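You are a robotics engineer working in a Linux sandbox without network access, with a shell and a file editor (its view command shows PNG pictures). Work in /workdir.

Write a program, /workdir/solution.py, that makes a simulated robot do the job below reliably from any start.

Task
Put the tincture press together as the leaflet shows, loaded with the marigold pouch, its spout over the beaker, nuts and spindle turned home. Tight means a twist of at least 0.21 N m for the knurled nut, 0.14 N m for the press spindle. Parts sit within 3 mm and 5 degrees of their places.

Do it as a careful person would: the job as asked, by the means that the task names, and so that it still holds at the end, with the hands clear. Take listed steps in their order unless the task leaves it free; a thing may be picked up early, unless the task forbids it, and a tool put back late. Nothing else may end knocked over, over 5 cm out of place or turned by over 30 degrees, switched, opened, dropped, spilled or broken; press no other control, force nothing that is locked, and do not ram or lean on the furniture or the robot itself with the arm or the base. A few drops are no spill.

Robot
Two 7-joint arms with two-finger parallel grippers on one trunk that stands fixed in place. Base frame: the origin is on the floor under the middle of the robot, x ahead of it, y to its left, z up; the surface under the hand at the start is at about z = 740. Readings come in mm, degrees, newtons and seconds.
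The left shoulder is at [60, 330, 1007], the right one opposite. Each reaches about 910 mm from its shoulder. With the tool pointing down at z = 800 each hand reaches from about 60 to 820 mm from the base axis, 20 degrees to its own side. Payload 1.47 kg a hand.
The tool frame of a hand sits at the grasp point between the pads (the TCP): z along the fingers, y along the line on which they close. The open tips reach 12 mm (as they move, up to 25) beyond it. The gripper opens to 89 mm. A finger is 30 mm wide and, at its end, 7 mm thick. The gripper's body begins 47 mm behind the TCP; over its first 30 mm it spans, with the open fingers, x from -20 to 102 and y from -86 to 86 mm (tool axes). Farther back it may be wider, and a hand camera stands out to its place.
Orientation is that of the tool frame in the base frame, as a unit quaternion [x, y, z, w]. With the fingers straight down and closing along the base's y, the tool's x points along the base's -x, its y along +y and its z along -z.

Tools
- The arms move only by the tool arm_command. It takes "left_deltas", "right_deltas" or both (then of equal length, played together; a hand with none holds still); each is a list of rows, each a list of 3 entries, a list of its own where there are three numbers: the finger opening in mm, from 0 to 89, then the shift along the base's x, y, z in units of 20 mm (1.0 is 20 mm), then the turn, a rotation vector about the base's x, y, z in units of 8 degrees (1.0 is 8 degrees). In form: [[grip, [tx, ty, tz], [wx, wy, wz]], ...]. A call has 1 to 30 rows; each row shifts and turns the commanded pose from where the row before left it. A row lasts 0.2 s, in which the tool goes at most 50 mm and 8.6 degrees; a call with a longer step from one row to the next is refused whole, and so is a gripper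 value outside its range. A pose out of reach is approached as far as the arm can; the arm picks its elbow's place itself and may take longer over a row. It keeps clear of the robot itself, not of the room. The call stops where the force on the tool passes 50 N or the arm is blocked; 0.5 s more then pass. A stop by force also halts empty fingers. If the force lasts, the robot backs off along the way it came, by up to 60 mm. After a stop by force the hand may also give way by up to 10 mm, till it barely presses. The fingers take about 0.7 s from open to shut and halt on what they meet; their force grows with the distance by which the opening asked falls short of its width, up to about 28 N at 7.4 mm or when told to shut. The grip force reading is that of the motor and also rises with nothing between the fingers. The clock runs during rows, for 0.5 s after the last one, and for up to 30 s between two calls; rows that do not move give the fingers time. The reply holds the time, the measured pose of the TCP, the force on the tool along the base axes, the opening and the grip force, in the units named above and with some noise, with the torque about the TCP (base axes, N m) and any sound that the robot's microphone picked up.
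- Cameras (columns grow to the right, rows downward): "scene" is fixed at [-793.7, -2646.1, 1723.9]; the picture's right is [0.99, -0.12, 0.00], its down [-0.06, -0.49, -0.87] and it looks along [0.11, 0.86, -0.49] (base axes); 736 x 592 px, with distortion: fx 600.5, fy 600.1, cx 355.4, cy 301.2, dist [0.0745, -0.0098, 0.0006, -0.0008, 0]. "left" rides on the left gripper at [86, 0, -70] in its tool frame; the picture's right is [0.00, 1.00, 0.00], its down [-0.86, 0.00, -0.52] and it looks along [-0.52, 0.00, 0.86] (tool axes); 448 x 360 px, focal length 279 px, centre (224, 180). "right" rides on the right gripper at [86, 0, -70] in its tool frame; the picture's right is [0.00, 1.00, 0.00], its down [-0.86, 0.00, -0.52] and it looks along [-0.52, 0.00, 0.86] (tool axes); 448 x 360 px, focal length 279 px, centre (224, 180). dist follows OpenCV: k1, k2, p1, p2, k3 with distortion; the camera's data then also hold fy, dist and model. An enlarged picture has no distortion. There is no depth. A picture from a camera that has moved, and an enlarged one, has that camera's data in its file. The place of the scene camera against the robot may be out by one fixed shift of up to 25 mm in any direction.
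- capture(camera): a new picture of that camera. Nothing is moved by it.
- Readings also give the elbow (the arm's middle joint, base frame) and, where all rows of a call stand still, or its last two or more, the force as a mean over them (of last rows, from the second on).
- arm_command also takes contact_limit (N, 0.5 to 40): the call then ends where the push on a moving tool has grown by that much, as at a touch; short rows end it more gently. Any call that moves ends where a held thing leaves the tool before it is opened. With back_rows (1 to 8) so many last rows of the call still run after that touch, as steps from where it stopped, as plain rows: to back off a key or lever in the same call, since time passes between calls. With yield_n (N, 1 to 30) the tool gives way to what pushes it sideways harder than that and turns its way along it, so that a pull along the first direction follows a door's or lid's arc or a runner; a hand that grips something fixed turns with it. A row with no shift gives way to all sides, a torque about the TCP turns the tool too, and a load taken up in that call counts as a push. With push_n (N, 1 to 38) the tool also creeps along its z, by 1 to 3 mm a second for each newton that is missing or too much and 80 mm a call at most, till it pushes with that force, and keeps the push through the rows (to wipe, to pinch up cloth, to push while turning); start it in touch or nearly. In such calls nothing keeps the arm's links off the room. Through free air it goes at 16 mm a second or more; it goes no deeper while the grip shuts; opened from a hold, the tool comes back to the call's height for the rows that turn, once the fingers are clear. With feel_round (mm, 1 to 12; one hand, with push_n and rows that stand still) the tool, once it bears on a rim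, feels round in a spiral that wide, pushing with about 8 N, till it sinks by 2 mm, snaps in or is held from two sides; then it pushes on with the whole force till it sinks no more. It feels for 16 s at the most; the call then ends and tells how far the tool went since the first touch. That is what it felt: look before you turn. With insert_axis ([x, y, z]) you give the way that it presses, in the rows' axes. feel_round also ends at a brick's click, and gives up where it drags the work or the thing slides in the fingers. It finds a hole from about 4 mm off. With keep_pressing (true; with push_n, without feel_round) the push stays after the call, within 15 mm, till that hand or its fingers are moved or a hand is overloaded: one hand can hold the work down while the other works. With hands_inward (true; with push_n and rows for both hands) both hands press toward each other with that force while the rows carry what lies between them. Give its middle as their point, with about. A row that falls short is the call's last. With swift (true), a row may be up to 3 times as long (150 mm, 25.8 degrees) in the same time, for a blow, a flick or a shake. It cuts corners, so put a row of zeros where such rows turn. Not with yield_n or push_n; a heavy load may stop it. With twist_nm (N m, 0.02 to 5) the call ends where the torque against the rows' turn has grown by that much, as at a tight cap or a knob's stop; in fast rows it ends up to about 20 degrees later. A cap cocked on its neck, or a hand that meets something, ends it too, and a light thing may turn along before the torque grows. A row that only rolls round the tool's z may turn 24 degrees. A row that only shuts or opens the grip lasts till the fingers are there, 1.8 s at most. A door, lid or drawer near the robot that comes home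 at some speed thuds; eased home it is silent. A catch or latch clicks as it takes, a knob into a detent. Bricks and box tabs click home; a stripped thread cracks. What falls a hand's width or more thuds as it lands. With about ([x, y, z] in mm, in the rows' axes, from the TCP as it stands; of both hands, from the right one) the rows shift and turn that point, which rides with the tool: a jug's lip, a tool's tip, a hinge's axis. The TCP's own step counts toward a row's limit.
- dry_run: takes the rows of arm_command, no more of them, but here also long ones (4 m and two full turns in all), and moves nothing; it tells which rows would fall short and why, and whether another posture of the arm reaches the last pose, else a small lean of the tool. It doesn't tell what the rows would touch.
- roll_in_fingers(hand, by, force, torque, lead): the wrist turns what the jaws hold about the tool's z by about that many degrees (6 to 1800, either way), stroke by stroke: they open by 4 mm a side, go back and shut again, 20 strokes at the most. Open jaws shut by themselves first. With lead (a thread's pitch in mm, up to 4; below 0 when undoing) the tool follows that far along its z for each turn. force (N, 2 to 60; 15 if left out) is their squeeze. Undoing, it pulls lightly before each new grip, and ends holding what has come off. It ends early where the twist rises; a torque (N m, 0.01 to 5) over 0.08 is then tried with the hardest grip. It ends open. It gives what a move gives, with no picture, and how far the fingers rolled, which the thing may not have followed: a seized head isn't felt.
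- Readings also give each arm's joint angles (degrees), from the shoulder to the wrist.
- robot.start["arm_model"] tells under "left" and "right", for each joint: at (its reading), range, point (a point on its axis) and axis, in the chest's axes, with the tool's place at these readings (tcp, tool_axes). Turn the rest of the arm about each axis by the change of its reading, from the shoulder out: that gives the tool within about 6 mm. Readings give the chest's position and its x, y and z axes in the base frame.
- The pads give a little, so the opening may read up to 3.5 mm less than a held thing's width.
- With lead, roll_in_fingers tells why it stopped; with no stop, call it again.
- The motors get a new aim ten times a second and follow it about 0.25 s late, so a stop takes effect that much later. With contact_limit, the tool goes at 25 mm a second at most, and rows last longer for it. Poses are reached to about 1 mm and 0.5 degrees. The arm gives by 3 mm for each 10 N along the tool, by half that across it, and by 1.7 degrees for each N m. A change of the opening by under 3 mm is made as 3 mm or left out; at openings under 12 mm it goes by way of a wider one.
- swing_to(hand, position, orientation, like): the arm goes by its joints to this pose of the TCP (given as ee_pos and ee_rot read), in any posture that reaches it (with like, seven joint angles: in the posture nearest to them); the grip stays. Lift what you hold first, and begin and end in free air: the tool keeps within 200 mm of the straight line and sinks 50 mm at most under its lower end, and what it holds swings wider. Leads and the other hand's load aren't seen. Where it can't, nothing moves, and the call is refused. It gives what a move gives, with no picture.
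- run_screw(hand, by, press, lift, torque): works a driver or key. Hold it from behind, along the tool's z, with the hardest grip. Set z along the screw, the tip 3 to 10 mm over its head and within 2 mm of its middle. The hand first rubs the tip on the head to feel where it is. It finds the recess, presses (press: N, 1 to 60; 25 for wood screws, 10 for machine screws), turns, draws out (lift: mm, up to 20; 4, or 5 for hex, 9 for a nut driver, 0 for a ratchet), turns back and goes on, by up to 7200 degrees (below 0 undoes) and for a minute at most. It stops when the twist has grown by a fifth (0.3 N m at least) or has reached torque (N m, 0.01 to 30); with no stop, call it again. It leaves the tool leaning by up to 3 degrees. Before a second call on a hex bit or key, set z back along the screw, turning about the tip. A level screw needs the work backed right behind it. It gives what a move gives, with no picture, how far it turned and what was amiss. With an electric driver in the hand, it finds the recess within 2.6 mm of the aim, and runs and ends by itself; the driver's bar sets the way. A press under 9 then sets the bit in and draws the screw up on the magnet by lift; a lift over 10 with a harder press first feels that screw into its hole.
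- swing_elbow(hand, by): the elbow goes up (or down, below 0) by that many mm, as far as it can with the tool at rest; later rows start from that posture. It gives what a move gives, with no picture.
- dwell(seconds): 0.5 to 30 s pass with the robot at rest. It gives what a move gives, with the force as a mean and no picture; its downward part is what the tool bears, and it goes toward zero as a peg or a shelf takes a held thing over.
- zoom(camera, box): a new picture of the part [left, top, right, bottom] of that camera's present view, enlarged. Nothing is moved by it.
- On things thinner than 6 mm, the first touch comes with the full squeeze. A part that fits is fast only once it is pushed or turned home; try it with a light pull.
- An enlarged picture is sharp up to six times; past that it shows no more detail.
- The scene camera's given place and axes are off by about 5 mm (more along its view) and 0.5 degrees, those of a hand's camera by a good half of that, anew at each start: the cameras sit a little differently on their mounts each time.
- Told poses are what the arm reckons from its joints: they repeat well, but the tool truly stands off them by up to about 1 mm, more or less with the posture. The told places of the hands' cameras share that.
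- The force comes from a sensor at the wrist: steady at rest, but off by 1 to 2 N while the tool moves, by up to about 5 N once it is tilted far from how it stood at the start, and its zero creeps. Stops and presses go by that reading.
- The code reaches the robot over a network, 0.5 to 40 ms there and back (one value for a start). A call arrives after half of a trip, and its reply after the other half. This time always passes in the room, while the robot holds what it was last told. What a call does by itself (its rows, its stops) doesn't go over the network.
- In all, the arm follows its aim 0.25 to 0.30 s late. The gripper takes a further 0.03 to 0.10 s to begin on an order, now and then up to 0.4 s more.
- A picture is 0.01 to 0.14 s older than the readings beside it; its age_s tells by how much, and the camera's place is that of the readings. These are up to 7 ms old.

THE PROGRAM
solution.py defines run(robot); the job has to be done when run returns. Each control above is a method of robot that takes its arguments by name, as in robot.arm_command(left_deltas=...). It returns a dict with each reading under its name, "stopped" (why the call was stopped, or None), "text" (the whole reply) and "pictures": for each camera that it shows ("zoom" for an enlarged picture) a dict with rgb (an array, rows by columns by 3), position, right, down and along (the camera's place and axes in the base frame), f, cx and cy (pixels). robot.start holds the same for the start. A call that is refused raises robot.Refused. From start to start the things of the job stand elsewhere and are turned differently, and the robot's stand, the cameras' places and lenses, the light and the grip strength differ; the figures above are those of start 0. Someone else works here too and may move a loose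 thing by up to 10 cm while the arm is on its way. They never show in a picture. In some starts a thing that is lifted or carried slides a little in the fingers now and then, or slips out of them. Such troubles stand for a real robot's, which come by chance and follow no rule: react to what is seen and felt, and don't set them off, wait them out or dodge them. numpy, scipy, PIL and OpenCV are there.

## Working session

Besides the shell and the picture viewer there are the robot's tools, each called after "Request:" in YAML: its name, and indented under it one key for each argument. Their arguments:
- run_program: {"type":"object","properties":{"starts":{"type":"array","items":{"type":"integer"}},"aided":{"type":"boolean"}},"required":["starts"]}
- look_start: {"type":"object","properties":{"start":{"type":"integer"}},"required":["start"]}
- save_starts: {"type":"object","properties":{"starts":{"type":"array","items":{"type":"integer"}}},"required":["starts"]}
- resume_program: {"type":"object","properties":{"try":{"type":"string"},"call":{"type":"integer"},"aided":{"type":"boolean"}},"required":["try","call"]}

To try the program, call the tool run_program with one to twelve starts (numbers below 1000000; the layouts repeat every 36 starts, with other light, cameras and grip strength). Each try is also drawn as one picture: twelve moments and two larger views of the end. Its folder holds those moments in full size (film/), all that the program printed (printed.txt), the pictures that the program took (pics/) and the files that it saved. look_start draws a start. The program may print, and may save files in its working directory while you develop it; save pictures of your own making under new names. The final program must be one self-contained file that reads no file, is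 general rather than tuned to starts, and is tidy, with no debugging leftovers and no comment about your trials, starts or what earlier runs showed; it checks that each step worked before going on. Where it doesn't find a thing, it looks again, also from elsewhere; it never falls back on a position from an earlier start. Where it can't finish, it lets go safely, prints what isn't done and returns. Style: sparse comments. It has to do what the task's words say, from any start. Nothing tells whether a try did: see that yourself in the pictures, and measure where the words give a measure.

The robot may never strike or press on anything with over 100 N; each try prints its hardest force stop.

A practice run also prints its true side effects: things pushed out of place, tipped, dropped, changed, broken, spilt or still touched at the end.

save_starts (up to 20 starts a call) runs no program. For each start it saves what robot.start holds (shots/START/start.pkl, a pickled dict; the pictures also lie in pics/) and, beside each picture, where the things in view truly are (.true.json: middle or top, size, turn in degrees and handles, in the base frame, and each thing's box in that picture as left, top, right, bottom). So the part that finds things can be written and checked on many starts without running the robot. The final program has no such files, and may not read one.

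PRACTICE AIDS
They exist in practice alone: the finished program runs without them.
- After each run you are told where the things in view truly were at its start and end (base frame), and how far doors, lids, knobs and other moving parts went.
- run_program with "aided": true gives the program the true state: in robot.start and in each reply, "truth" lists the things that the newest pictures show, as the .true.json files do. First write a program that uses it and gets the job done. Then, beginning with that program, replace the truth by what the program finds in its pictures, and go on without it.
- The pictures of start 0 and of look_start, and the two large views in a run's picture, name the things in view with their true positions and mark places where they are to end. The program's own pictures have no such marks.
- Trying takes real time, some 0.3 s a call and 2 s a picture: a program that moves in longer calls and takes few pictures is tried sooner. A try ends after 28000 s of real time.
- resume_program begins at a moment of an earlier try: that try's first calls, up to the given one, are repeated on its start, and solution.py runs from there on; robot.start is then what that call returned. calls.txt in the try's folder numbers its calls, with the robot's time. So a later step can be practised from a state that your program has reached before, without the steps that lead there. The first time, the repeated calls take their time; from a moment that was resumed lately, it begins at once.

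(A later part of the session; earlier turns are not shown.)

```bash
cd /workdir && ls && ls dev && wc -l src/* dev/src/* 2>/dev/null; cat dev/build.sh
```

```text
__pycache__
dev
pics
runs
shots
solution.py
src
start0
L.sh
ba.py
base.py
build.sh
collect.py
collect2.py
curves.py
data.py
data2.py
e1.py
e10.py
e2.py
e3.py
e4.py
e5.py
e6.py
e7.py
e8.py
e9.py
ed.py
exp.py
exp2.py
fing.pkl
fing.py
go.py
hook.py
joint.pkl
joint.py
kin.py
lay.py
lib.py
m24.pkl
mont.py
mounts.pkl
rect.py
showlog.sh
src_before_righting
t1.py
t10.py
t11.py
t12.py
t13.py
t14.py
t15.py
t16.py
t17.py
t18.py
t19.py
t2.py
t20.py
t21.py
t22.py
t23.py
t24.py
t25.py
t26.py
t27.py
t28.py
t29.py
t3.py
t30.py
t31.py
t32.py
t33.py
t4.py
t5.py
t6.py
t7.py
t8.py
t9.py
tw.py
view.py
  110 src/a_head.py
  135 src/b_shape.py
  192 src/c_parts.py
  404 src/d_see.py
  173 src/e_arm.py
  160 src/f_plan.py
  154 src/g_bench.py
  504 src/h_job.py
   16 src/i_run.py
 1848 total
#!/bin/bash
# build.sh FILE...: sources + hooks + given dev files; build.sh final: tidy program
cd /workdir
if [ "$1" = final ]; then cat src/*.py | grep -v '# DEV$' > solution.py
else cat src/*.py dev/hook.py "$@" > solution.py; fi
python -m py_compile solution.py && wc -l solution.py
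```

```bash
cd /workdir && cat src/a_head.py src/b_shape.py src/c_parts.py
```

```text
"""Assembles the tincture press.  Lengths are in mm, angles in degrees, poses are 4 x 4 matrices."""
import collections
import functools
import itertools
from dataclasses import dataclass

import cv2
import numpy as np
from scipy import ndimage
from scipy.spatial.transform import Rotation

TABLE = 740.0
UP = np.array([0.0, 0.0, 1.0])


class Trouble(Exception):
    """A step did not work."""


class Lost(Trouble):
    """A loose part is not where it was thought to be."""


# ---------------------------------------------------------------- poses

def pose(position=(0, 0, 0), turn=(0, 0, 0)):
    """A pose from a position and a rotation vector, or a stack of poses from stacks of them."""
    position, turn = np.broadcast_arrays(np.asarray(position, float), np.asarray(turn, float))
    T = np.tile(np.eye(4), (*position.shape[:-1], 1, 1))
    T[..., :3, :3] = Rotation.from_rotvec(np.radians(turn).reshape(-1, 3)).as_matrix().reshape(T[..., :3, :3].shape)
    T[..., :3, 3] = position
    return T


def spin(angle):
    return pose(turn=np.multiply.outer(angle, UP))


def tool_pose(position, yaw, tilt=0.0, roll=0.0):
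    """Fingers down, the camera's side toward yaw; tilt swings the finger tips toward that side."""
    T = spin(yaw) @ pose(turn=np.multiply.outer(tilt, (0, -1, 0)))
    return pose(position) @ T @ pose(turn=np.multiply.outer(np.add(roll, 180), (1, 0, 0)))


def tool_angles(T):
    yaw, pitch, roll = Rotation.from_matrix(T[:3, :3]).as_euler("ZYX", degrees=True)
    return np.array([yaw, -pitch, wrap(roll - 180)])


def inverse(T):
    return np.linalg.inv(T)


def apply(T, points):
    return np.asarray(points, float) @ np.swapaxes(T[..., :3, :3], -1, -2) + (T[:, None] if T.ndim > 2 else T)[..., :3, 3]


def raised(T, height):
    return pose(height * UP) @ T


def turned(T, turn, about):
    return pose(about, turn) @ pose(-np.asarray(about)) @ T


def turn_between(A, B):
    return Rotation.from_matrix(B[:3, :3] @ A[:3, :3].T).as_rotvec(degrees=True)


def bearing(v):
    return np.degrees(np.arctan2(v[..., 1], v[..., 0]))


def yaw_of(T):
    return bearing(T[..., :3, 0])


def lean_of(T):
    return float(np.degrees(np.arccos(np.clip(T[2, 2], -1, 1))))


def upright(T):
    return T[2, 2] > 0.9


def wrap(angle, period=360.0):
    return (angle + period / 2) % period - period / 2


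def heading(angle):
    a = np.radians(angle)
    return np.stack([np.cos(a), np.sin(a), 0 * a], -1)


def length(v):
    return np.linalg.norm(v, axis=-1)


def unit(v):
    return v / np.maximum(length(v), 1e-9)[..., None]


def grid(*axes):
    return np.stack(np.meshgrid(*axes, indexing="ij"), -1).reshape(-1, len(axes)).astype(float)


def span(reach, step):
    return np.arange(-reach, reach + step / 2, step)


# ---------------------------------------------------------------- shapes

class Shape:
    """A part in its own frame (origin at the middle of its foot): solids, and the edges that a picture shows."""

    def __init__(self, glass=False, details=None, beneath=None):
        self.drums, self.boxes, self.walls, self.sides, self.curves = [], [], [], [], []
        self.glass, self.details, self.beneath = glass, details, beneath

    def drum(self, radius, z0, z1, bore=0.0, at=(0, 0)):
        self.drums.append((*at, bore, radius, z0, z1))
        return self

    def box(self, x0, x1, y0, y1, z0, z1):
        self.boxes.append(np.sort([[x0, y0, z0], [x1, y1, z1]], 0).astype(float))
        return self

    def ring(self, radius, z, at=(0, 0), arc=(0, 360)):
        count = int(np.clip(radius * 3, 24, 72) * (arc[1] - arc[0]) / 360)
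        out = heading(arc[0] + (np.arange(count) + 0.5) / count * (arc[1] - arc[0]))
        self.curves.append((radius * out + [*at, z], np.cross(UP, out)))
        return self

    def line(self, a, b, spacing=3.0):
        a, b = np.array([a, b], float)
        count = max(3, int(length(b - a) / spacing))
        self.curves.append((a + (np.arange(count)[:, None] + 0.5) / count * (b - a), np.tile(unit(b - a), (count, 1))))
        return self

    def square(self, half, z):
        for out in heading(np.arange(4) * 90):
            middle, along = half * out + z * UP, 0.75 * half * np.cross(UP, out)
            self.line(middle - along, middle + along, half / 6)
        return self

    def side(self, a, b, z0, z1):
        """An upright face that runs from a to b with the solid on its left; its outline counts as an edge."""
        self.sides.append((*Shape().line((*a, 0), (*b, 0), 5).curves[0], z0, z1))
        return self

    def wall(self, radius, z0, z1, at=(0, 0)):
        self.walls.append((*at, radius, z0, z1))
        return self

    def edges(self, eye, close=False, tipped=False):
        """Points and tangents of the edges as seen from eye; some show only from close by, or when it has tipped over."""
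        curves = self.curves + [more.edges(eye) for more, shown in ((self.details, close), (self.beneath, tipped)) if more and shown]
        for points, tangents, z0, z1 in self.sides:
            facing = np.cross(tangents[0], UP) @ (eye - points[0]) > 0
            curves.append((points + (z0 if facing else z1) * UP, tangents))
        for x, y, radius, z0, z1 in self.walls:
            away = eye[:2] - (x, y)
            if length(away) > 1.6 * radius:
                zs = np.linspace(z0, z1, int(np.clip((z1 - z0) / 2, 5, 20)))
                for out in heading(bearing(away) + np.degrees(np.arccos(radius / length(away))) * np.array([-1, 1])):
                    curves.append(((x, y, 0) + radius * out + zs[:, None] * UP, np.tile(UP, (len(zs), 1))))
        return np.vstack([c[0] for c in curves]), np.vstack([c[1] for c in curves])

    def hides(self, points, eye, grow):
        """Which of the points its solids, grown by so much, hide from eye."""
        hidden = np.zeros(len(points), bool)
        if self.glass:
            return hidden
        ray = eye - points
        ray = np.where(np.abs(ray) < 1e-9, 1e-9, ray)
        for low, high in self.boxes:
            a, b = (low - grow - points) / ray, (high + grow - points) / ray
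            enter, leave = np.minimum(a, b).max(1), np.maximum(a, b).min(1)
            hidden |= (enter < leave) & (leave > 0) & (enter < 1)
        for x, y, bore, radius, z0, z1 in self.drums:
            a, b = (z0 - grow - points[:, 2]) / ray[:, 2], (z1 + grow - points[:, 2]) / ray[:, 2]
            enter, leave = np.maximum(np.minimum(a, b), 0), np.minimum(np.maximum(a, b), 1)
            start, way = points[:, :2] - (x, y), ray[:, :2]
            nearest = np.clip(-(start * way).sum(1) / (way * way).sum(1), enter, np.maximum(enter, leave))
            near, r0, r1 = (length(start + t[:, None] * way) for t in (nearest, enter, leave))
            hidden |= (enter < leave) & (near < radius + grow) & (np.maximum(r0, r1) > (bore - grow if bore else -1))
        return hidden

    def prisms(self, T):
        """The solids at pose T as rows of x, y, yaw, half sizes, radius, bore and top."""
        if not upright(T):
            corners = apply(T, self.corners())
            middle, size, yaw = cv2.minAreaRect(corners[:, :2].astype(np.float32))
            return np.array([[*middle, yaw, size[0] / 2, size[1] / 2, 0, 0, corners[:, 2].max()]])
        rows = [(x, y, z1, 0, 0, radius, bore) for x, y, bore, radius, _, z1 in self.drums]
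        rows += [(*(low + high)[:2] / 2, high[2], *(high - low)[:2] / 2, 0, 0) for low, high in self.boxes]
        rows = np.array(rows, float)
        tops = apply(T, rows[:, :3])
        return np.column_stack([tops[:, :2], np.full(len(rows), yaw_of(T)), rows[:, 3:], tops[:, 2]])

    def corners(self):
        points = [(x, y, z) + radius * heading(np.linspace(0, 360, 4 * int(2 + radius / 8), endpoint=False))
                  for x, y, _, radius, *ends in self.drums for z in ends]
        points += [grid(*(np.linspace(a, b, 2 + int((b - a) / 15)) for a, b in zip(low, high))) for low, high in self.boxes]
        return np.vstack(points)


def finger_reach(gap):
    """How far the finger tips stand beyond the TCP."""
    return np.sqrt(55 ** 2 - (np.clip(gap, 0, 89) / 2 - 8.985) ** 2) - 30.04


def finger_shape(gap):
    shape, y, z = Shape(), gap / 2, finger_reach(gap)
    lines = [((-12, 0.12, -1.4), (11, 0.12, -1.4), 1.4), ((-14.5, 0.12, -5), (-14.5, 0.12, -34), 1.4),
             ((16.13, 7.04, -4), (16.13, 7.04, -9 if gap > 70 else -12 if gap > 30 else -26), 0.6),
             ((16.13, 2.8, -2.66), (16.13, 6.2, -2.66), 0.35)]
    if gap < 60:
        lines.append(((7.83, 14.07, -12), (7.83, 14.07, -30), 1.5))
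    if gap < 30:
        lines.append(((7.83, 9.5, -11.47), (7.83, 12.3, -11.47), 0.35))
    for s in (-1, 1):
        for a, b, spacing in lines:
            shape.line(np.add(a, (0, y, z)) * (1, s, 1), np.add(b, (0, y, z)) * (1, s, 1), spacing)
        shape.box(-15, 16, s * y, s * (y + 7), z - 45, z - 1)
        shape.box(-8, 8, s * (y + 7), s * (y + 14), z - 45, z - 11)
        shape.box(-14, 14, s * (y + 2), s * (y + 16), -75, z - 38)
        shape.box(-14, 14, s * (y + 2), s * (y + 50), -75, z - 48)
    return shape


def gripper_balls(gap):
    """The gripper and its camera as rows of x, y, z and radius in the tool frame."""
    y, z = gap / 2, finger_reach(gap)
    half = [grid((-16, -8, 0, 8, 16), (y, y + 7), z - np.array([0, 12, 24, 36]), [0]),
            grid((-8, 0, 8), [y + 14], z - np.array([9, 19, 29]), [0]),
            np.linspace((0, y + 9, z - 44, 14), (0, 42 + 0.38 * gap, -41 - 0.3 * gap, 14), 4),
            np.linspace((0, 42 + 0.38 * gap, -41 - 0.3 * gap, 14), (0, 40, -100, 14), 4)[1:],
            [(4, 30, -70, 25), (4, 10, -70, 25), (0, 16, -110, 38), (0, 16, -135, 38)]]
    half = np.vstack(half)
    middle = [[(-45, 0, -92, 20), (-45, 0, -110, 20), (93, 0, -80, 23), (72, 0, -95, 14), (52, 0, -110, 14)],
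              grid([0], [0], np.arange(-160, -281, -30), [43])]
    return np.vstack([half, half * (1, -1, 1, 1), *middle])


# ---------------------------------------------------------------- the parts

RODS = ((0, 72), (0, -72))
ROD_TOP = 211.4
FULLY = 89


@dataclass(eq=False)
class Kind:
    name: str
    shape: Shape
    radius: float = 0   # of the room that it takes on the table
    rings: list = ()    # radius and height of the circles that it is spotted by
    probe: tuple = ()   # radius and height of the circle where its colour is read
    tint: tuple = ()    # log of red to green and of blue to green against the table's, and their scatter
    period: float = 0   # the turn after which it looks the same; 0 if it is round
    width: float = 0    # between the fingers
    squeeze: float = 3.2  # by which the opening asked falls short of that
    low: float = 0      # of the finger tips above its foot
    lift: float = 45    # till it is free of where it stood
    stand: float = 0    # of its foot above the table, in the rack
    rack: Shape = None  # the piece of the rack that it stands in
    lies: tuple = ()    # the tilts at which it comes to rest when it has tipped over
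    waists: list = ()   # height and width of where it is gripped then; it is stood up by the first

    def lying(self, tilt, yaw, middle):
        """Its pose when it rests on the table at this tilt."""
        T = spin(yaw) @ pose(turn=(0, tilt, 0))
        corners = apply(T, self.shape.corners())
        return pose((*(middle - (corners.min(0) + corners.max(0)) / 2)[:2], TABLE - corners[:, 2].min())) @ T


def base_shape():
    shape = Shape().drum(33, 0, 58).drum(40, 0, 16).box(-45, 50, -97, 97, 0, 13).box(-112, 0, -42, 42, 0, 13)
    shape.ring(33, 58).ring(40, 14).ring(22, 16, (-80.3, 0)).ring(24.8, 16, (-80.3, 0))
    shape.side((50, -76), (50, 76), 0, 13).side((-112, 24), (-112, -24), 0, 13)
    shape.side((28, 97), (-34, 97), 0, 13).side((-34, -97), (28, -97), 0, 13)
    shape.side((-49, 92), (-104, 43), 0, 13).side((-104, -43), (-49, -92), 0, 13)
    for at in RODS:
        shape.drum(10.9, 0, 58, at=at).ring(10.9, 58, at)
    return shape


def pan_shape():
    shape = Shape().drum(52.3, 0, 4).drum(52.3, 0, 20, 51).drum(4, 0, 11.5).box(-73, -52, -6.2, 6.2, 2, 12)
    shape.ring(52.25, 20.1, arc=(-170, 170)).ring(50.8, 20.1, arc=(-170, 170)).ring(2.7, 12).ring(4.05, 11.1)
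    for s, at in zip((1, -1), RODS):
        shape.drum(12, 0, 5, 4.5, at).box(-8, 8, s * 52, s * 66, 0, 5)
        shape.ring(12, 5, at, (s * 90 - 125, s * 90 + 125)).ring(4.35, 5, at)
        for y, z in ((6.25, 11.8), (5, 11.8), (6.2, 2.3)):
            shape.line((-55, s * y, z), (-72, s * y, z), 1.5)
    return shape


def bar_shape():
    shape = Shape().box(-14, 14, -88, 88, 0, 16).drum(12, 16, 24, 6.4).ring(12, 24).ring(7.8, 24)
    for s, at in zip((1, -1), RODS):
        shape.ring(4.6, 16, at).side((s * 13.9, -s * 84), (s * 13.9, s * 84), 0, 16).side((s * 11, s * 88), (-s * 11, s * 88), 0, 16)
    return shape


def wheel_shape():
    shape = Shape().drum(38, 2, 8, 30).drum(35, 0, 10, 33).box(-12, 12, -12, 12, 0, 20)
    shape.ring(39, 5).ring(29, 5).square(12, 20).square(7.3, 20)
    for out in heading(np.arange(4) * 90):
        for across in (-4, 4):
            shape.line(*(r * out + across * np.cross(UP, out) + 5 * UP for r in (14, 27)))
    return shape


def drain_shape():
    grooves = round_shape(26, 12, [(r + step, 12) for r in (9.6, 13.6, 17.6, 21.6) for step in (0, 1.35)])
    shape = Shape(details=grooves, beneath=Shape().ring(25.3, 0).ring(5.5, 0))
    return shape.drum(26, 0, 12).ring(25, 12).ring(4.4, 12).wall(25.6, 1, 11)


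def pouch_shape():
    shape = Shape(beneath=Shape().ring(19.8, 0)).drum(23.5, 6, 36).drum(19.5, 0, 42)
    return shape.ring(24.3, 28).ring(19.8, 42.3).wall(24.3, 12, 30)


def plate_shape():
    shape = round_shape(26, 8, [(26, 8), (26, 0.5), (11.9, 24), (7.8, 24), (12, 8)])
    return shape.drum(12, 8, 24, 5.5).wall(12, 9, 23)


def nut_shape():
    shape = Shape(beneath=Shape().ring(8.8, 0).ring(4.3, 0)).drum(13.5, 5, 15).drum(13, 5, 16, 4.3).drum(9, 0, 5)
    return shape.ring(13.05, 16).ring(4.3, 16).ring(13.7, 5).wall(14, 6, 14)


def spindle_shape():
    shape = Shape(beneath=Shape().ring(5, 0.5).wall(5, 2, 34).wall(6, 59, 83))
    shape.drum(5, 0, 57).drum(6, 57, 85).drum(13.5, 85, 99).drum(4.9, 99, 115)
    return shape.ring(13.7, 99).ring(13.8, 85.5).wall(14, 86, 98).wall(5, 36, 55)


def head_shape():
    shape = Shape().box(-4.9, 4.9, -4.9, 4.9, 0, 16).square(5, 16.2).square(5, 0)
    for corner in 5 * np.sqrt(2) * heading(45 + np.arange(4) * 90):
        shape.line(corner + 2 * UP, corner + 15 * UP, 2)
    return shape


def round_shape(radius, height, rings, bore=0.0, wall=None, glass=False):
    shape = Shape(glass).drum(radius, 0, height, bore)
    for ring in rings:
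        shape.ring(*ring)
    return shape.wall(radius, *wall) if wall else shape


GREY = (-0.15, 0.15, 0.2)
GOLD = (-0.03, -0.7, 0.2)
BASE = Kind("press base", base_shape(), 100, [(33, 58), (40, 14)], (22, 58), (-0.7, 0.1, 0.2), 360)
ROD = Kind("rod", Shape().drum(3.84, 58, ROD_TOP - 1).ring(3, ROD_TOP).wall(3.84, 120, 182).wall(4, 189, 207))
BEAKER = Kind("beaker", round_shape(21, 38, [(21, 38), (19.45, 38), (21, 0.5)], wall=(2, 36), glass=True), 21,
              [(20.2, 38)], (10, 10), (-0.05, 0.05, 0.25), width=41.3, low=21, lies=(90,), waists=[(22, 41.3)])
PAN = Kind("juice pan", pan_shape(), 60, [(52, 20)], (30, 4), GREY, 360, width=4.9, squeeze=FULLY, low=6)
DRAIN = Kind("drain plate", drain_shape(), 26, [(25.3, 12), (4.4, 12)], (24, 12), GREY,
             width=51.3, low=2.5, lies=(90, 180), waists=[(6, 51.3)])
BASKET = Kind("press basket", round_shape(29, 62, [(29.1, 62), (26.8, 62), (29, 0)], 26.7, (4, 58)), 29,
              [(28, 62)], (28, 62), GREY, width=57.5, low=42, lies=(90,), waists=[(36, 57.5)])
POUCH = Kind("marigold pouch", pouch_shape(), 25, [(23.5, 32)], (12, 42), (-0.05, -0.25, 0.12),
             width=46.5, squeeze=8, low=28, lies=(90,), waists=[(22, 46.5)])
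PLATE = Kind("pressing plate", plate_shape(), 26, [(26, 8), (12, 24), (8, 24)], (20, 8), GREY,
             width=23.7, low=10, lies=(131, 180), waists=[(4, 51.3)])
TUBE = Kind("spacer tube", round_shape(9, 112, [(8.9, 112), (5.85, 112), (9, 0)], 4.7, (6, 108)), 9,
            [(9, 112), (5.5, 112)], (7.5, 112), GREY, width=17.6, squeeze=FULLY, low=91, lift=55, stand=8,
            rack=Shape().box(-22, 22, -28, 28, -8, 0).drum(4, 0, 55), lies=(90,), waists=[(90, 17.6), (56, 17.6), (20, 17.6)])
BAR = Kind("crossbar", bar_shape(), 20, [(12, 24), (7.5, 24)], (10, 24), GOLD, 180, width=28, squeeze=4.5, low=2.5)
NUT = Kind("knurled nut", nut_shape(), 14, [(13.5, 16), (4.3, 16)], (9, 16), GOLD,
           width=27.7, low=3.5, lies=(90, 180), waists=[(10.5, 27.7)])
SPINDLE = Kind("press spindle", spindle_shape(), 14, [(13.7, 99)], (10.5, 99), GREY, width=27.7, squeeze=FULLY, low=83, stand=4,
               rack=Shape().box(-25, 25, -25, 25, -4, 32), lies=(84.3,), waists=[(92, 27.7), (38, 9.8)])
HEAD = Kind("square head of the spindle", head_shape(), period=90)
WHEEL = Kind("handwheel", wheel_shape(), 39, [(39, 5), (29, 5)], (34, 9), (0.9, 0.15, 0.3), 90, width=23.9, low=11.5)


@dataclass(eq=False)
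class Step:
    kind: Kind
    onto: Kind
    seat: tuple         # of its foot in the frame of that part, where it is let go
    depth: float        # that it slides on
    sink: float = 0     # that it goes on from there, by its weight or its thread
    pitch: float = 0
    tight: float = 0    # N m


LEAFLET = (
    Step(BEAKER, BASE, (-80.3, 0, 14), 4),
    Step(PAN, BASE, (0, 0, 58), ROD_TOP - 58),
    Step(DRAIN, PAN, (0, 0, 4), 8),
    Step(BASKET, DRAIN, (0, 0, 0), 12),
    Step(POUCH, BASKET, (0, 0, 34), 28, 22),
    Step(PLATE, BASKET, (0, 0, 54), 8),
    *(Step(TUBE, BASE, (*at, 63), ROD_TOP - 63) for at in RODS),
    Step(BAR, BASE, (0, 0, 175), ROD_TOP - 175),
    *(Step(NUT, BASE, (*at, 198.5), ROD_TOP - 198.5, 7.5, 1.25, 0.21) for at in RODS),
    Step(SPINDLE, BAR, (0, 0, -34), 58, 11.8, 3, 0.14),
    Step(WHEEL, HEAD, (0, 0, 0), 16),
)


class Part:
    def __init__(self, kind, place):
        self.kind, self.shape, self.place = kind, kind.shape, place

    @property
    def at(self):
        return self.place[:3, 3]

    @property
    def middle(self):
        corners = self.shape.corners()
        return apply(self.place, (corners.min(0) + corners.max(0)) / 2)

    @property
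    def on_side(self):
        return abs(self.place[2, 2]) < 0.9

    @property
    def turning(self):
        """Whether a turn about the upright changes its looks."""
        return bool(self.kind.period or self.on_side)

    def outline(self, margin):
        """Points round the part, so far out."""
        points = apply(self.place, self.shape.edges(np.array([500.0, 0.0, 500.0]), tipped=not upright(self.place))[0][::3])
        return (points[:, None] + margin * heading(yaw_of(self.place) + np.arange(0, 360, 90))).reshape(-1, 3)
```

```bash
cd /workdir && cat src/d_see.py
```

```text
# ---------------------------------------------------------------- pictures

def sample(image, pixels):
    flat = pixels.reshape(-1, 2).astype(np.float32)
    rows = np.resize(flat, (-(-len(flat) // 1000), 1000, 2))
    values = cv2.remap(image, rows, None, cv2.INTER_LINEAR, borderMode=cv2.BORDER_REPLICATE)
    return values.reshape(len(rows) * 1000, -1)[:len(flat)].reshape(*pixels.shape[:-1], -1)


def edge_field(tone, blur):
    """Cosine and sine of twice the direction across the edge at each pixel, fading where it is faint."""
    smooth = cv2.GaussianBlur(tone, (0, 0), blur)
    gx, gy = (cv2.Sobel(smooth, -1, *order, scale=1 / 8) for order in ((1, 0), (0, 1)))
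    xx, yy, xy = (np.einsum("ijk,ijk->ij", a, b) for a, b in ((gx, gx), (gy, gy), (gx, gy)))
    field = cv2.GaussianBlur(np.dstack([xx - yy, 2 * xy, xx + yy]), (0, 0), blur)
    return field[..., :2] / (field[..., 2:] + 0.05 / (0.64 + blur ** 2))


def chroma(rgb):
    logs = np.log(rgb.astype(np.float32) + 4)
    return logs[..., ::2] - logs[..., 1:2]


class Picture:
    def __init__(self, data, arm):
        self.rgb, self.f = data["rgb"], data["f"]
        self.centre = np.array([data["cx"], data["cy"]]) - 0.5
        self.arm, self.tool, self.fingers = arm, arm.tool, finger_shape(arm.gap)
        self.load, self.grasp = arm.load, arm.grasp
        self.fields = {}

    def tone(self):
        return cv2.GaussianBlur(np.sqrt(self.rgb.astype(np.float32) + 4), (0, 0), 0.8)

    @property
    def camera(self):
        return self.tool @ self.arm.camera @ self.arm.mount

    @property
    def eye(self):
        return self.camera[:3, 3]

    def project(self, points):
        local = (points - self.eye) @ self.camera[:3, :3]
        return self.centre + self.f * local[..., :2] / np.maximum(local[..., 2:], 1.0)

    def lift(self, pixels, z):
        """The points at height z that these pixels show."""
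        flat = (np.asarray(pixels, float) - self.centre) / self.f
        rays = np.concatenate([flat, np.ones_like(flat[..., :1])], -1) @ self.camera[:3, :3].T
        return self.eye + rays * ((z - self.eye[2]) / np.minimum(rays[..., 2:], -0.05))

    def scale(self, point):
        """Pixels to the mm at this point."""
        return self.f / max((point - self.eye) @ self.camera[:3, 2], 20.0)

    def inside(self, pixels):
        return ((pixels > 4) & (pixels < np.array(self.rgb.shape[1::-1]) - 5)).all(-1)

    def shows(self, points, parts=()):
        """Which of the points lie in view and behind neither the fingers, what they hold, nor one of the parts."""
        seen = self.inside(self.project(points))
        solids = [(self.fingers, self.tool, 0.8), *((part.shape, part.place, -0.4) for part in parts)]
        if self.load and self.load not in parts:
            solids.append((self.load.shape, self.tool @ self.grasp, 1.5))
        for shape, place, grow in solids:
            if seen.any():
                back = inverse(place)
                seen[seen] = ~shape.hides(apply(back, points[seen]), apply(back, self.eye), grow)
        return seen

    def edges_of(self, parts, others=()):
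        points, tangents = [], []
        for part in parts:
            p, t = part.shape.edges(apply(inverse(part.place), self.eye), self.scale(part.at) > 2.5, not upright(part.place))
            points.append(apply(part.place, p))
            tangents.append(t @ part.place[:3, :3].T)
        points, tangents = np.vstack(points), np.vstack(tangents)
        seen = self.shows(points, [*parts, *(other for other in others if other not in parts)])
        return points[seen], tangents[seen]

    def normals(self, points, tangents):
        along = unit(self.project(points + 0.2 * tangents) - self.project(points))
        return np.stack([-along[..., 1], along[..., 0]], -1)

    def support(self, points, tangents, blur):
        """For each edge point, from -1 to 1, how well an edge of the picture runs within about blur mm of it."""
        blur = float(np.clip(np.round(blur * self.scale(points.reshape(-1, 3).mean(0))), 0.6, 12))
        if blur not in self.fields:
            self.fields[blur] = edge_field(self.tone, blur)
        field, (x, y) = sample(self.fields[blur], self.project(points)), np.moveaxis(self.normals(points, tangents), -1, 0)
        return field[..., 0] * (x * x - y * y) + field[..., 1] * 2 * x * y

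    def find_edges(self, pixels, normals, reach):
        """The strongest edge within reach pixels along each normal: its offset and its strength."""
        step = max(0.5, reach / 16)
        offsets = span(reach + 2 * step, step)
        along = np.stack([normals[:, 1], -normals[:, 0]], 1)
        probes = pixels[:, None] + offsets[:, None] * normals[:, None]
        profile = sum(sample(self.tone, probes + k * along[:, None]) for k in (-1.5, 0, 1.5)) / 3
        slope = length(profile[:, 2:] - profile[:, :-2]) / (2 * step)
        before, here, after = slope[:, :-2], slope[:, 1:-1], slope[:, 2:]
        peak = (here >= before) & (here > after)
        offsets = offsets[2:-2]
        best = np.argmax(peak * np.sqrt(here) * np.exp(-0.5 * (offsets / (0.7 * reach)) ** 2), 1)
        a, b, c = (v[np.arange(len(best)), best] for v in (before, here, after))
        shift = np.clip(0.5 * (a - c) / np.minimum(a - 2 * b + c, -1e-6), -0.5, 0.5)
        return offsets[best] + shift * step, np.where(peak.any(1), b, 0.0)


def adjust(model, spread, reaches):
    """Finds the small change that lays a model's edges on those of the pictures.

    model(change) gives a list of (picture, place, tangents), where place(change) gives the edge points; spread is
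    how large each entry of the change is expected to be; reaches are the search widths in mm, one for each round.
    Returns the change and the share of the edge points that agree with it.
    """
    spread = np.array(spread, float)
    change = np.zeros(len(spread))
    free = np.flatnonzero(spread)
    agree = 0.0
    for reach in reaches:
        found = []
        for picture, place, tangents in model(change):
            if len(tangents) < 6:
                continue
            points = place(change)
            pixels, normals = picture.project(points), picture.normals(points, tangents)
            scale = picture.scale(points.mean(0))
            width = max(reach * scale, 2.0)
            offset, strength = picture.find_edges(pixels, normals, width)
            moved = [picture.project(place(change + 0.02 * np.eye(len(change))[k])) - pixels for k in free]
            slope = np.stack([(m * normals).sum(1) for m in moved], 1) / 0.02 / scale
            clear = strength ** 2 / (strength ** 2 + 0.12 ** 2)
            found.append((offset / scale, slope, clear, clear / (1 + len(points) / 60), np.full(len(points), width / scale)))
        if not found:
            return change, 0.0
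        miss, slope, clear, weight, size = (np.concatenate(column) for column in zip(*found))
        step = np.zeros(len(free))
        for narrowing in (0.8, 0.5, 0.35, 0.25):
            w = weight / (1 + ((miss - slope @ step) / (narrowing * size)) ** 2) ** 2 / (0.6 * size) ** 2
            normal = slope.T @ (slope * w[:, None]) + np.diag(spread[free] ** -2.0)
            step = np.linalg.solve(normal, slope.T @ (w * miss) - change[free] / spread[free] ** 2)
        change[free] += step
        agree = float(np.mean((np.abs(miss - slope @ step) < 0.55 * size) & (clear > 0.3)))
    return change, agree


def refine(parts, pictures, others, spread, reaches=(2, 1.2, 0.7, 0.5), frame=None):
    """Moves the parts as one body, by shifts and turns in frame, till they fit the pictures; returns how well."""
    frame = pose(parts[0].at) if frame is None else frame
    starts = [inverse(frame) @ part.place for part in parts]

    def move(change):
        there = frame @ pose(change[:3], change[3:])
        for part, start in zip(parts, starts):
            part.place = there @ start
        return there

    def model(change):
        back = inverse(move(change))
        for picture in pictures:
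            points, tangents = picture.edges_of(parts, others)
            yield picture, lambda c, home=apply(back, points): apply(frame @ pose(c[:3], c[3:]), home), tangents

    change, agree = adjust(model, spread, reaches)
    move(change)
    return agree


def rate(parts, pictures, others, motions, blur):
    """How well the pictures bear out the parts' edges after each of these motions."""
    total, count = np.zeros(len(motions)), 10
    for picture in pictures:
        points, tangents = picture.edges_of(parts, others)
        if len(points):
            thin = 1 + len(points) * len(motions) // 150000
            turn = np.swapaxes(motions[:, :3, :3], 1, 2)
            total += thin * picture.support(apply(motions, points[::thin]), tangents[::thin] @ turn, blur).sum(1)
            count += len(points)
    return total / count


def search(parts, pictures, others, changes, blur, frame=None):
    """Moves the parts by the best of these changes (shifts and turns in frame), the smaller where two fit alike."""
    frame = pose(parts[0].at) if frame is None else frame
    motions = frame @ pose(changes[:, :3], changes[:, 3:]) @ inverse(frame)
    best = np.argmax(rate(parts, pictures, others, motions, blur) - 0.005 * length(changes))
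    for part in parts:
        part.place = motions[best] @ part.place


def calibrate(arm, finger_views, press=(), press_views=()):
    """Corrects the camera's place on the hand from pictures of the fingers and, if given, of the press."""
    def remounted(picture, change):
        return picture.camera @ inverse(pose(change[..., :3], change[..., 3:6])) @ inverse(picture.camera)

    def fingers(picture):
        points, tangents = picture.fingers.edges(picture.eye)
        points, tangents = apply(picture.tool, points), tangents @ picture.tool[:3, :3].T
        inside = picture.inside(picture.project(points))
        return points[inside], tangents[inside]

    def shifted(change):
        return press[0].place @ pose(change[6:9], change[9] * UP) @ inverse(press[0].place)

    def model(_):
        for picture in finger_views:
            points, tangents = fingers(picture)
            yield picture, lambda c, view=picture, p=points: apply(remounted(view, c), p), tangents
        for picture in press_views:
            points, tangents = picture.edges_of(press)
            yield picture, lambda c, view=picture, p=points: apply(remounted(view, c) @ shifted(c), p), tangents

    if not press:
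        changes, rating = grid(span(7, 1), span(7, 1), span(12, 2), [0], [0], [0]), 0
        for picture in finger_views:
            points, tangents = fingers(picture)
            rating += picture.support(apply(remounted(picture, changes), points[::2]), tangents[::2], 0.4).sum(1)
        arm.mount = pose(changes[rating.argmax(), :3])
    spread = [2, 2, 3, 0.3, 0.3, 0.3] + [3, 3, 3, 1] * bool(press)
    change, agree = adjust(model, spread, (3, 2, 1.2, 0.8, 0.5, 0.4, 0.4)[0 if press else 2:])
    arm.mount = arm.mount @ pose(change[:3], change[3:6])
    if press:
        motion = shifted(change)
        for part in press:
            part.place = motion @ part.place
    return agree


def flat_changes(reach, step, turns=(0,)):
    return grid(span(reach, step), span(reach, step), [0], [0], [0], turns)


# ---------------------------------------------------------------- finding the parts

CELL = 1.25
NEAR_CORNER, FAR_CORNER = np.array([140, -700]), np.array([1060, 720])


def plane(low, high, z, cell):
    xs, ys = (np.arange(a, b, cell) for a, b in zip(low, high))
    return grid(xs, ys, [z]).reshape(len(xs), len(ys), 3)


def ring_kernels(radius):
    half = int(radius / CELL) + 3
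    down, across = np.mgrid[-half:half + 1, -half:half + 1] * CELL
    weight, angle = np.exp(-0.5 * ((np.hypot(down, across) - radius) / 0.8) ** 2), 2 * np.arctan2(down, across)
    return [(weight * wave(angle) / weight.sum()).astype(np.float32) for wave in (np.cos, np.sin)]


def probe_points(part):
    radius, z = part.kind.probe
    return apply(part.place, z * UP + radius * heading(np.arange(0, 360, 15)))


def tint_miss(part, picture):
    """How far the colour at the part's place is from its kind's, in units of its scatter."""
    tint = np.median(chroma(sample(picture.rgb, picture.project(probe_points(part)))), 0) - picture.arm.table_tint
    return length(tint - part.kind.tint[:2]) / part.kind.tint[2]


def ring_centres(kind, picture):
    """Upright parts whose circles the picture shows, with a score for each."""
    (rows, columns), floor = picture.rgb.shape[:2], TABLE + kind.stand
    corners = picture.lift(grid((0, columns), (0, rows)), floor + kind.rings[0][1])[:, :2]
    low, high = np.maximum(NEAR_CORNER - kind.rings[0][0], corners.min(0)), np.minimum(FAR_CORNER + kind.rings[0][0], corners.max(0))
    if (high - low).min() < 2 * kind.rings[0][0]:
        return []
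    response = 0
    for z, rings in itertools.groupby(kind.rings, key=lambda ring: ring[1]):
        points = plane(low, high, floor + z, CELL)
        pixels = picture.project(points)
        field = edge_field(sample(picture.tone, pixels), 0.6) * picture.inside(pixels)[..., None]
        kernels = [ring_kernels(radius) for radius, _ in rings]
        response += sum(cv2.filter2D(field[..., k], -1, pair[k], borderType=cv2.BORDER_CONSTANT)
                        for pair in kernels for k in (0, 1)) / len(kind.rings)
    peaks = np.argwhere((response == cv2.dilate(response, np.ones((13, 13), np.uint8))) & (response > 0.3))
    peaks = sorted(map(tuple, peaks), key=lambda peak: -response[peak])[:25]
    parts = [Part(kind, pose((*points[peak][:2], floor))) for peak in peaks]
    return [(response[peak] - 0.04 * tint_miss(part, picture) ** 2, part) for peak, part in zip(peaks, parts)]


def crowds(part, other):
    """Whether the part would stand inside the other; one that lies on its side may be propped on it."""
    solids = other.shape.prisms(other.place)
    solids[:, 6] = 0
    if part.on_side:
        return gaps(as_balls([part.middle + 8 * UP]), solids).min() < 2
    return gaps(np.array([[*part.at[:2], 0.0, 0.0]]), solids).min() < 0.7 * min(part.kind.radius, 50)


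def rating(parts, pictures, others, blur=0.4):
    return rate(parts, pictures, others, np.eye(4)[None], blur)[0]


def locate(parts, pictures, others, reach=0, sag=0):
    """Fits parts, as one body, within reach (and sag in height) of where they were; returns their rating."""
    turning = parts[0].turning
    if reach:
        search(parts, pictures, others, flat_changes(reach, 1.5, span(6 * turning, 3)), 1.2)
    search(parts, pictures, others, flat_changes(2.4, 0.4), 0.3)
    refine(parts, pictures, others, (1, 1, sag, 0, 0, turning * (2 if reach else 0.5)), (1.2, 0.8, 0.5, 0.5))
    return rating(parts, pictures, others)


def locate_load(arm, pictures):
    """Measures how the load sits in the fingers, where it may have slid and swung; returns its rating."""
    part, turning, fits = arm.load, bool(arm.load.kind.period), []
    pads, before = pose(apply(arm.tool, (0, 0, finger_reach(arm.gap) - 8))) @ spin(yaw_of(arm.tool)), arm.tool @ arm.grasp
    across = grid(span(2, 0.5), span(1, 0.5), [0], [0], [0], span(2.4 * turning, 0.8)), 0.3
    slid = grid(span(5, 0.5), [0], np.arange(-8, 2, 0.5), [0], [0], [0]), 0.3
    swung = grid(span(9, 1.5), [0], np.arange(-12, 5, 1.5), [0], span(16, 4), [0]), 1.2
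    closer = grid(span(2.5, 0.5), [0], span(2.5, 0.5), [0], span(3, 1.5), [0]), 0.3
    for searches in ([across], [slid, across], [swung, closer, across]):
        part.place, loose = before, len(searches) > 1
        for changes, blur in searches:
            search([part], pictures, [], changes, blur, pads)
        refine([part], pictures, [], (1, 0.5, 0.5 + loose, 0.5, 0.7 + loose, turning), (1.2, 0.8, 0.5, 0.5), pads)
        moved = length(part.at - before[:3, 3]) + 2 * length(turn_between(before, part.place))
        fits.append((rating([part], pictures, []), 0.03 * loose + 0.006 * moved, part.place))
    score, _, part.place = max(fits, key=lambda fit: fit[0] - fit[1])
    log("load", part.kind.name, *(fit[0] for fit in fits), vec(inverse(pads) @ part.place @ inverse(before) @ pads), off(part)); keep(pictures[-1], "load", part)  # DEV
    arm.grasp = inverse(arm.tool) @ part.place
    return score


def face(part, pictures, blur):
    """Turns a part to the yaw that its edges bear out best."""
    places = part.place @ spin(np.arange(0, part.kind.period or 1, 3))
    part.place = max(places, key=lambda place: rating([Part(part.kind, place)], pictures, [], blur))


def views_of(part, pictures, others):
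    return [view for view in pictures if view.shows(probe_points(part), others).mean() > 0.7]


def verify(part, pictures, others):
    """Fits a likely part to each picture that shows it, and leaves it at the typical place; returns its score."""
    fits = []
    for view in views_of(part, pictures, others):
        seen = Part(part.kind, part.place)
        refine([seen], [view], others, (3, 3, 0, 0, 0, 3 * part.turning), (4, 2, 1.2))
        fits.append((rating([seen], [view], others, 0.6), tint_miss(seen, view), *seen.at, turn_between(part.place, seen.place)[2]))
    if not fits:
        return 0
    typical = np.median(fits, 0)
    part.place = pose(typical[2:5], typical[5] * UP) @ pose(-part.at) @ part.place
    # A part on its side shows fewer clear edges than one that stands; one that is turned over looks much like it.
    allowance = 0 if upright(part.place) else 0.12 if lean_of(part.place) < 110 else -0.18
    return typical[0] - 0.02 * np.min(fits, 0)[1] ** 2 + allowance


def spot_standing(kind, pictures, others):
    """Likely upright parts of this kind."""
    marks = [(*mark, picture) for picture in pictures for mark in ring_centres(kind, picture)]
    found = []
    for _, part, picture in sorted(marks, key=lambda mark: -mark[0]):
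        if len(found) < 5 and all(length(part.at - old.at) > 8 for old in found) and not any(crowds(part, other) for other in others):
            face(part, [picture], 1.5)
            found.append(part)
    return found


def spot_lying(kind, tilt, patch, pictures, others, blur):
    """The part that fits best of those that lie at this tilt with their middle on a point of the patch."""
    motions, fits = pose(patch - patch.mean(0)), []
    for yaw in range(0, 360 if tilt % 180 else kind.period or 1, 6):
        place = kind.lying(tilt, yaw, patch.mean(0))
        ratings = rate([Part(kind, place)], pictures, others, motions, blur)
        fits.append((ratings.max(), motions[ratings.argmax()] @ place))
    return Part(kind, max(fits, key=lambda fit: fit[0])[1])


def take_stock(kinds, likely, pictures, known):
    """Those of the likely parts that the pictures bear out, the clearest first, one for each of the kinds at most."""
    wanted, found = list(kinds), []
    for score, part in sorted(((verify(part, pictures, known), part) for part in likely), key=lambda pair: -pair[0]):
        if score > 0.42 and part.kind in wanted and not any(crowds(part, other) for other in known + found):
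            log("spotted", part.kind.name, score, part.at, yaw_of(part.place), lean_of(part.place))  # DEV
            wanted.remove(part.kind)
            found.append(part)
    return found


def table_tint(pictures):
    points = plane((480, -300), (700, 300), TABLE, 8).reshape(-1, 3)
    return np.median(np.vstack([chroma(sample(view.rgb, view.project(points)))[view.shows(points)] for view in pictures]), 0)


def bare_table(cells, pictures):
    """Which cells belong to the stretch of smooth, table-coloured surface that the pictures show."""
    points, bare = cells.reshape(-1, 3), False
    for picture in pictures:
        pixels, smooth = picture.project(points), cv2.GaussianBlur(picture.rgb, (0, 0), 1.2)
        texture = cv2.morphologyEx(np.log(smooth + np.float32(4)), cv2.MORPH_GRADIENT, np.ones((9, 9), np.uint8))
        plain = length(chroma(sample(smooth, pixels)) - picture.arm.table_tint) < 0.17
        bare = bare | (picture.shows(points) & plain & (sample(texture, pixels).max(1) < 0.2))
    labels, _ = ndimage.label(ndimage.binary_opening(bare.reshape(cells.shape[:2]), np.ones((3, 3))))
    return labels == np.bincount(labels.ravel(), minlength=2)[1:].argmax() + 1
```

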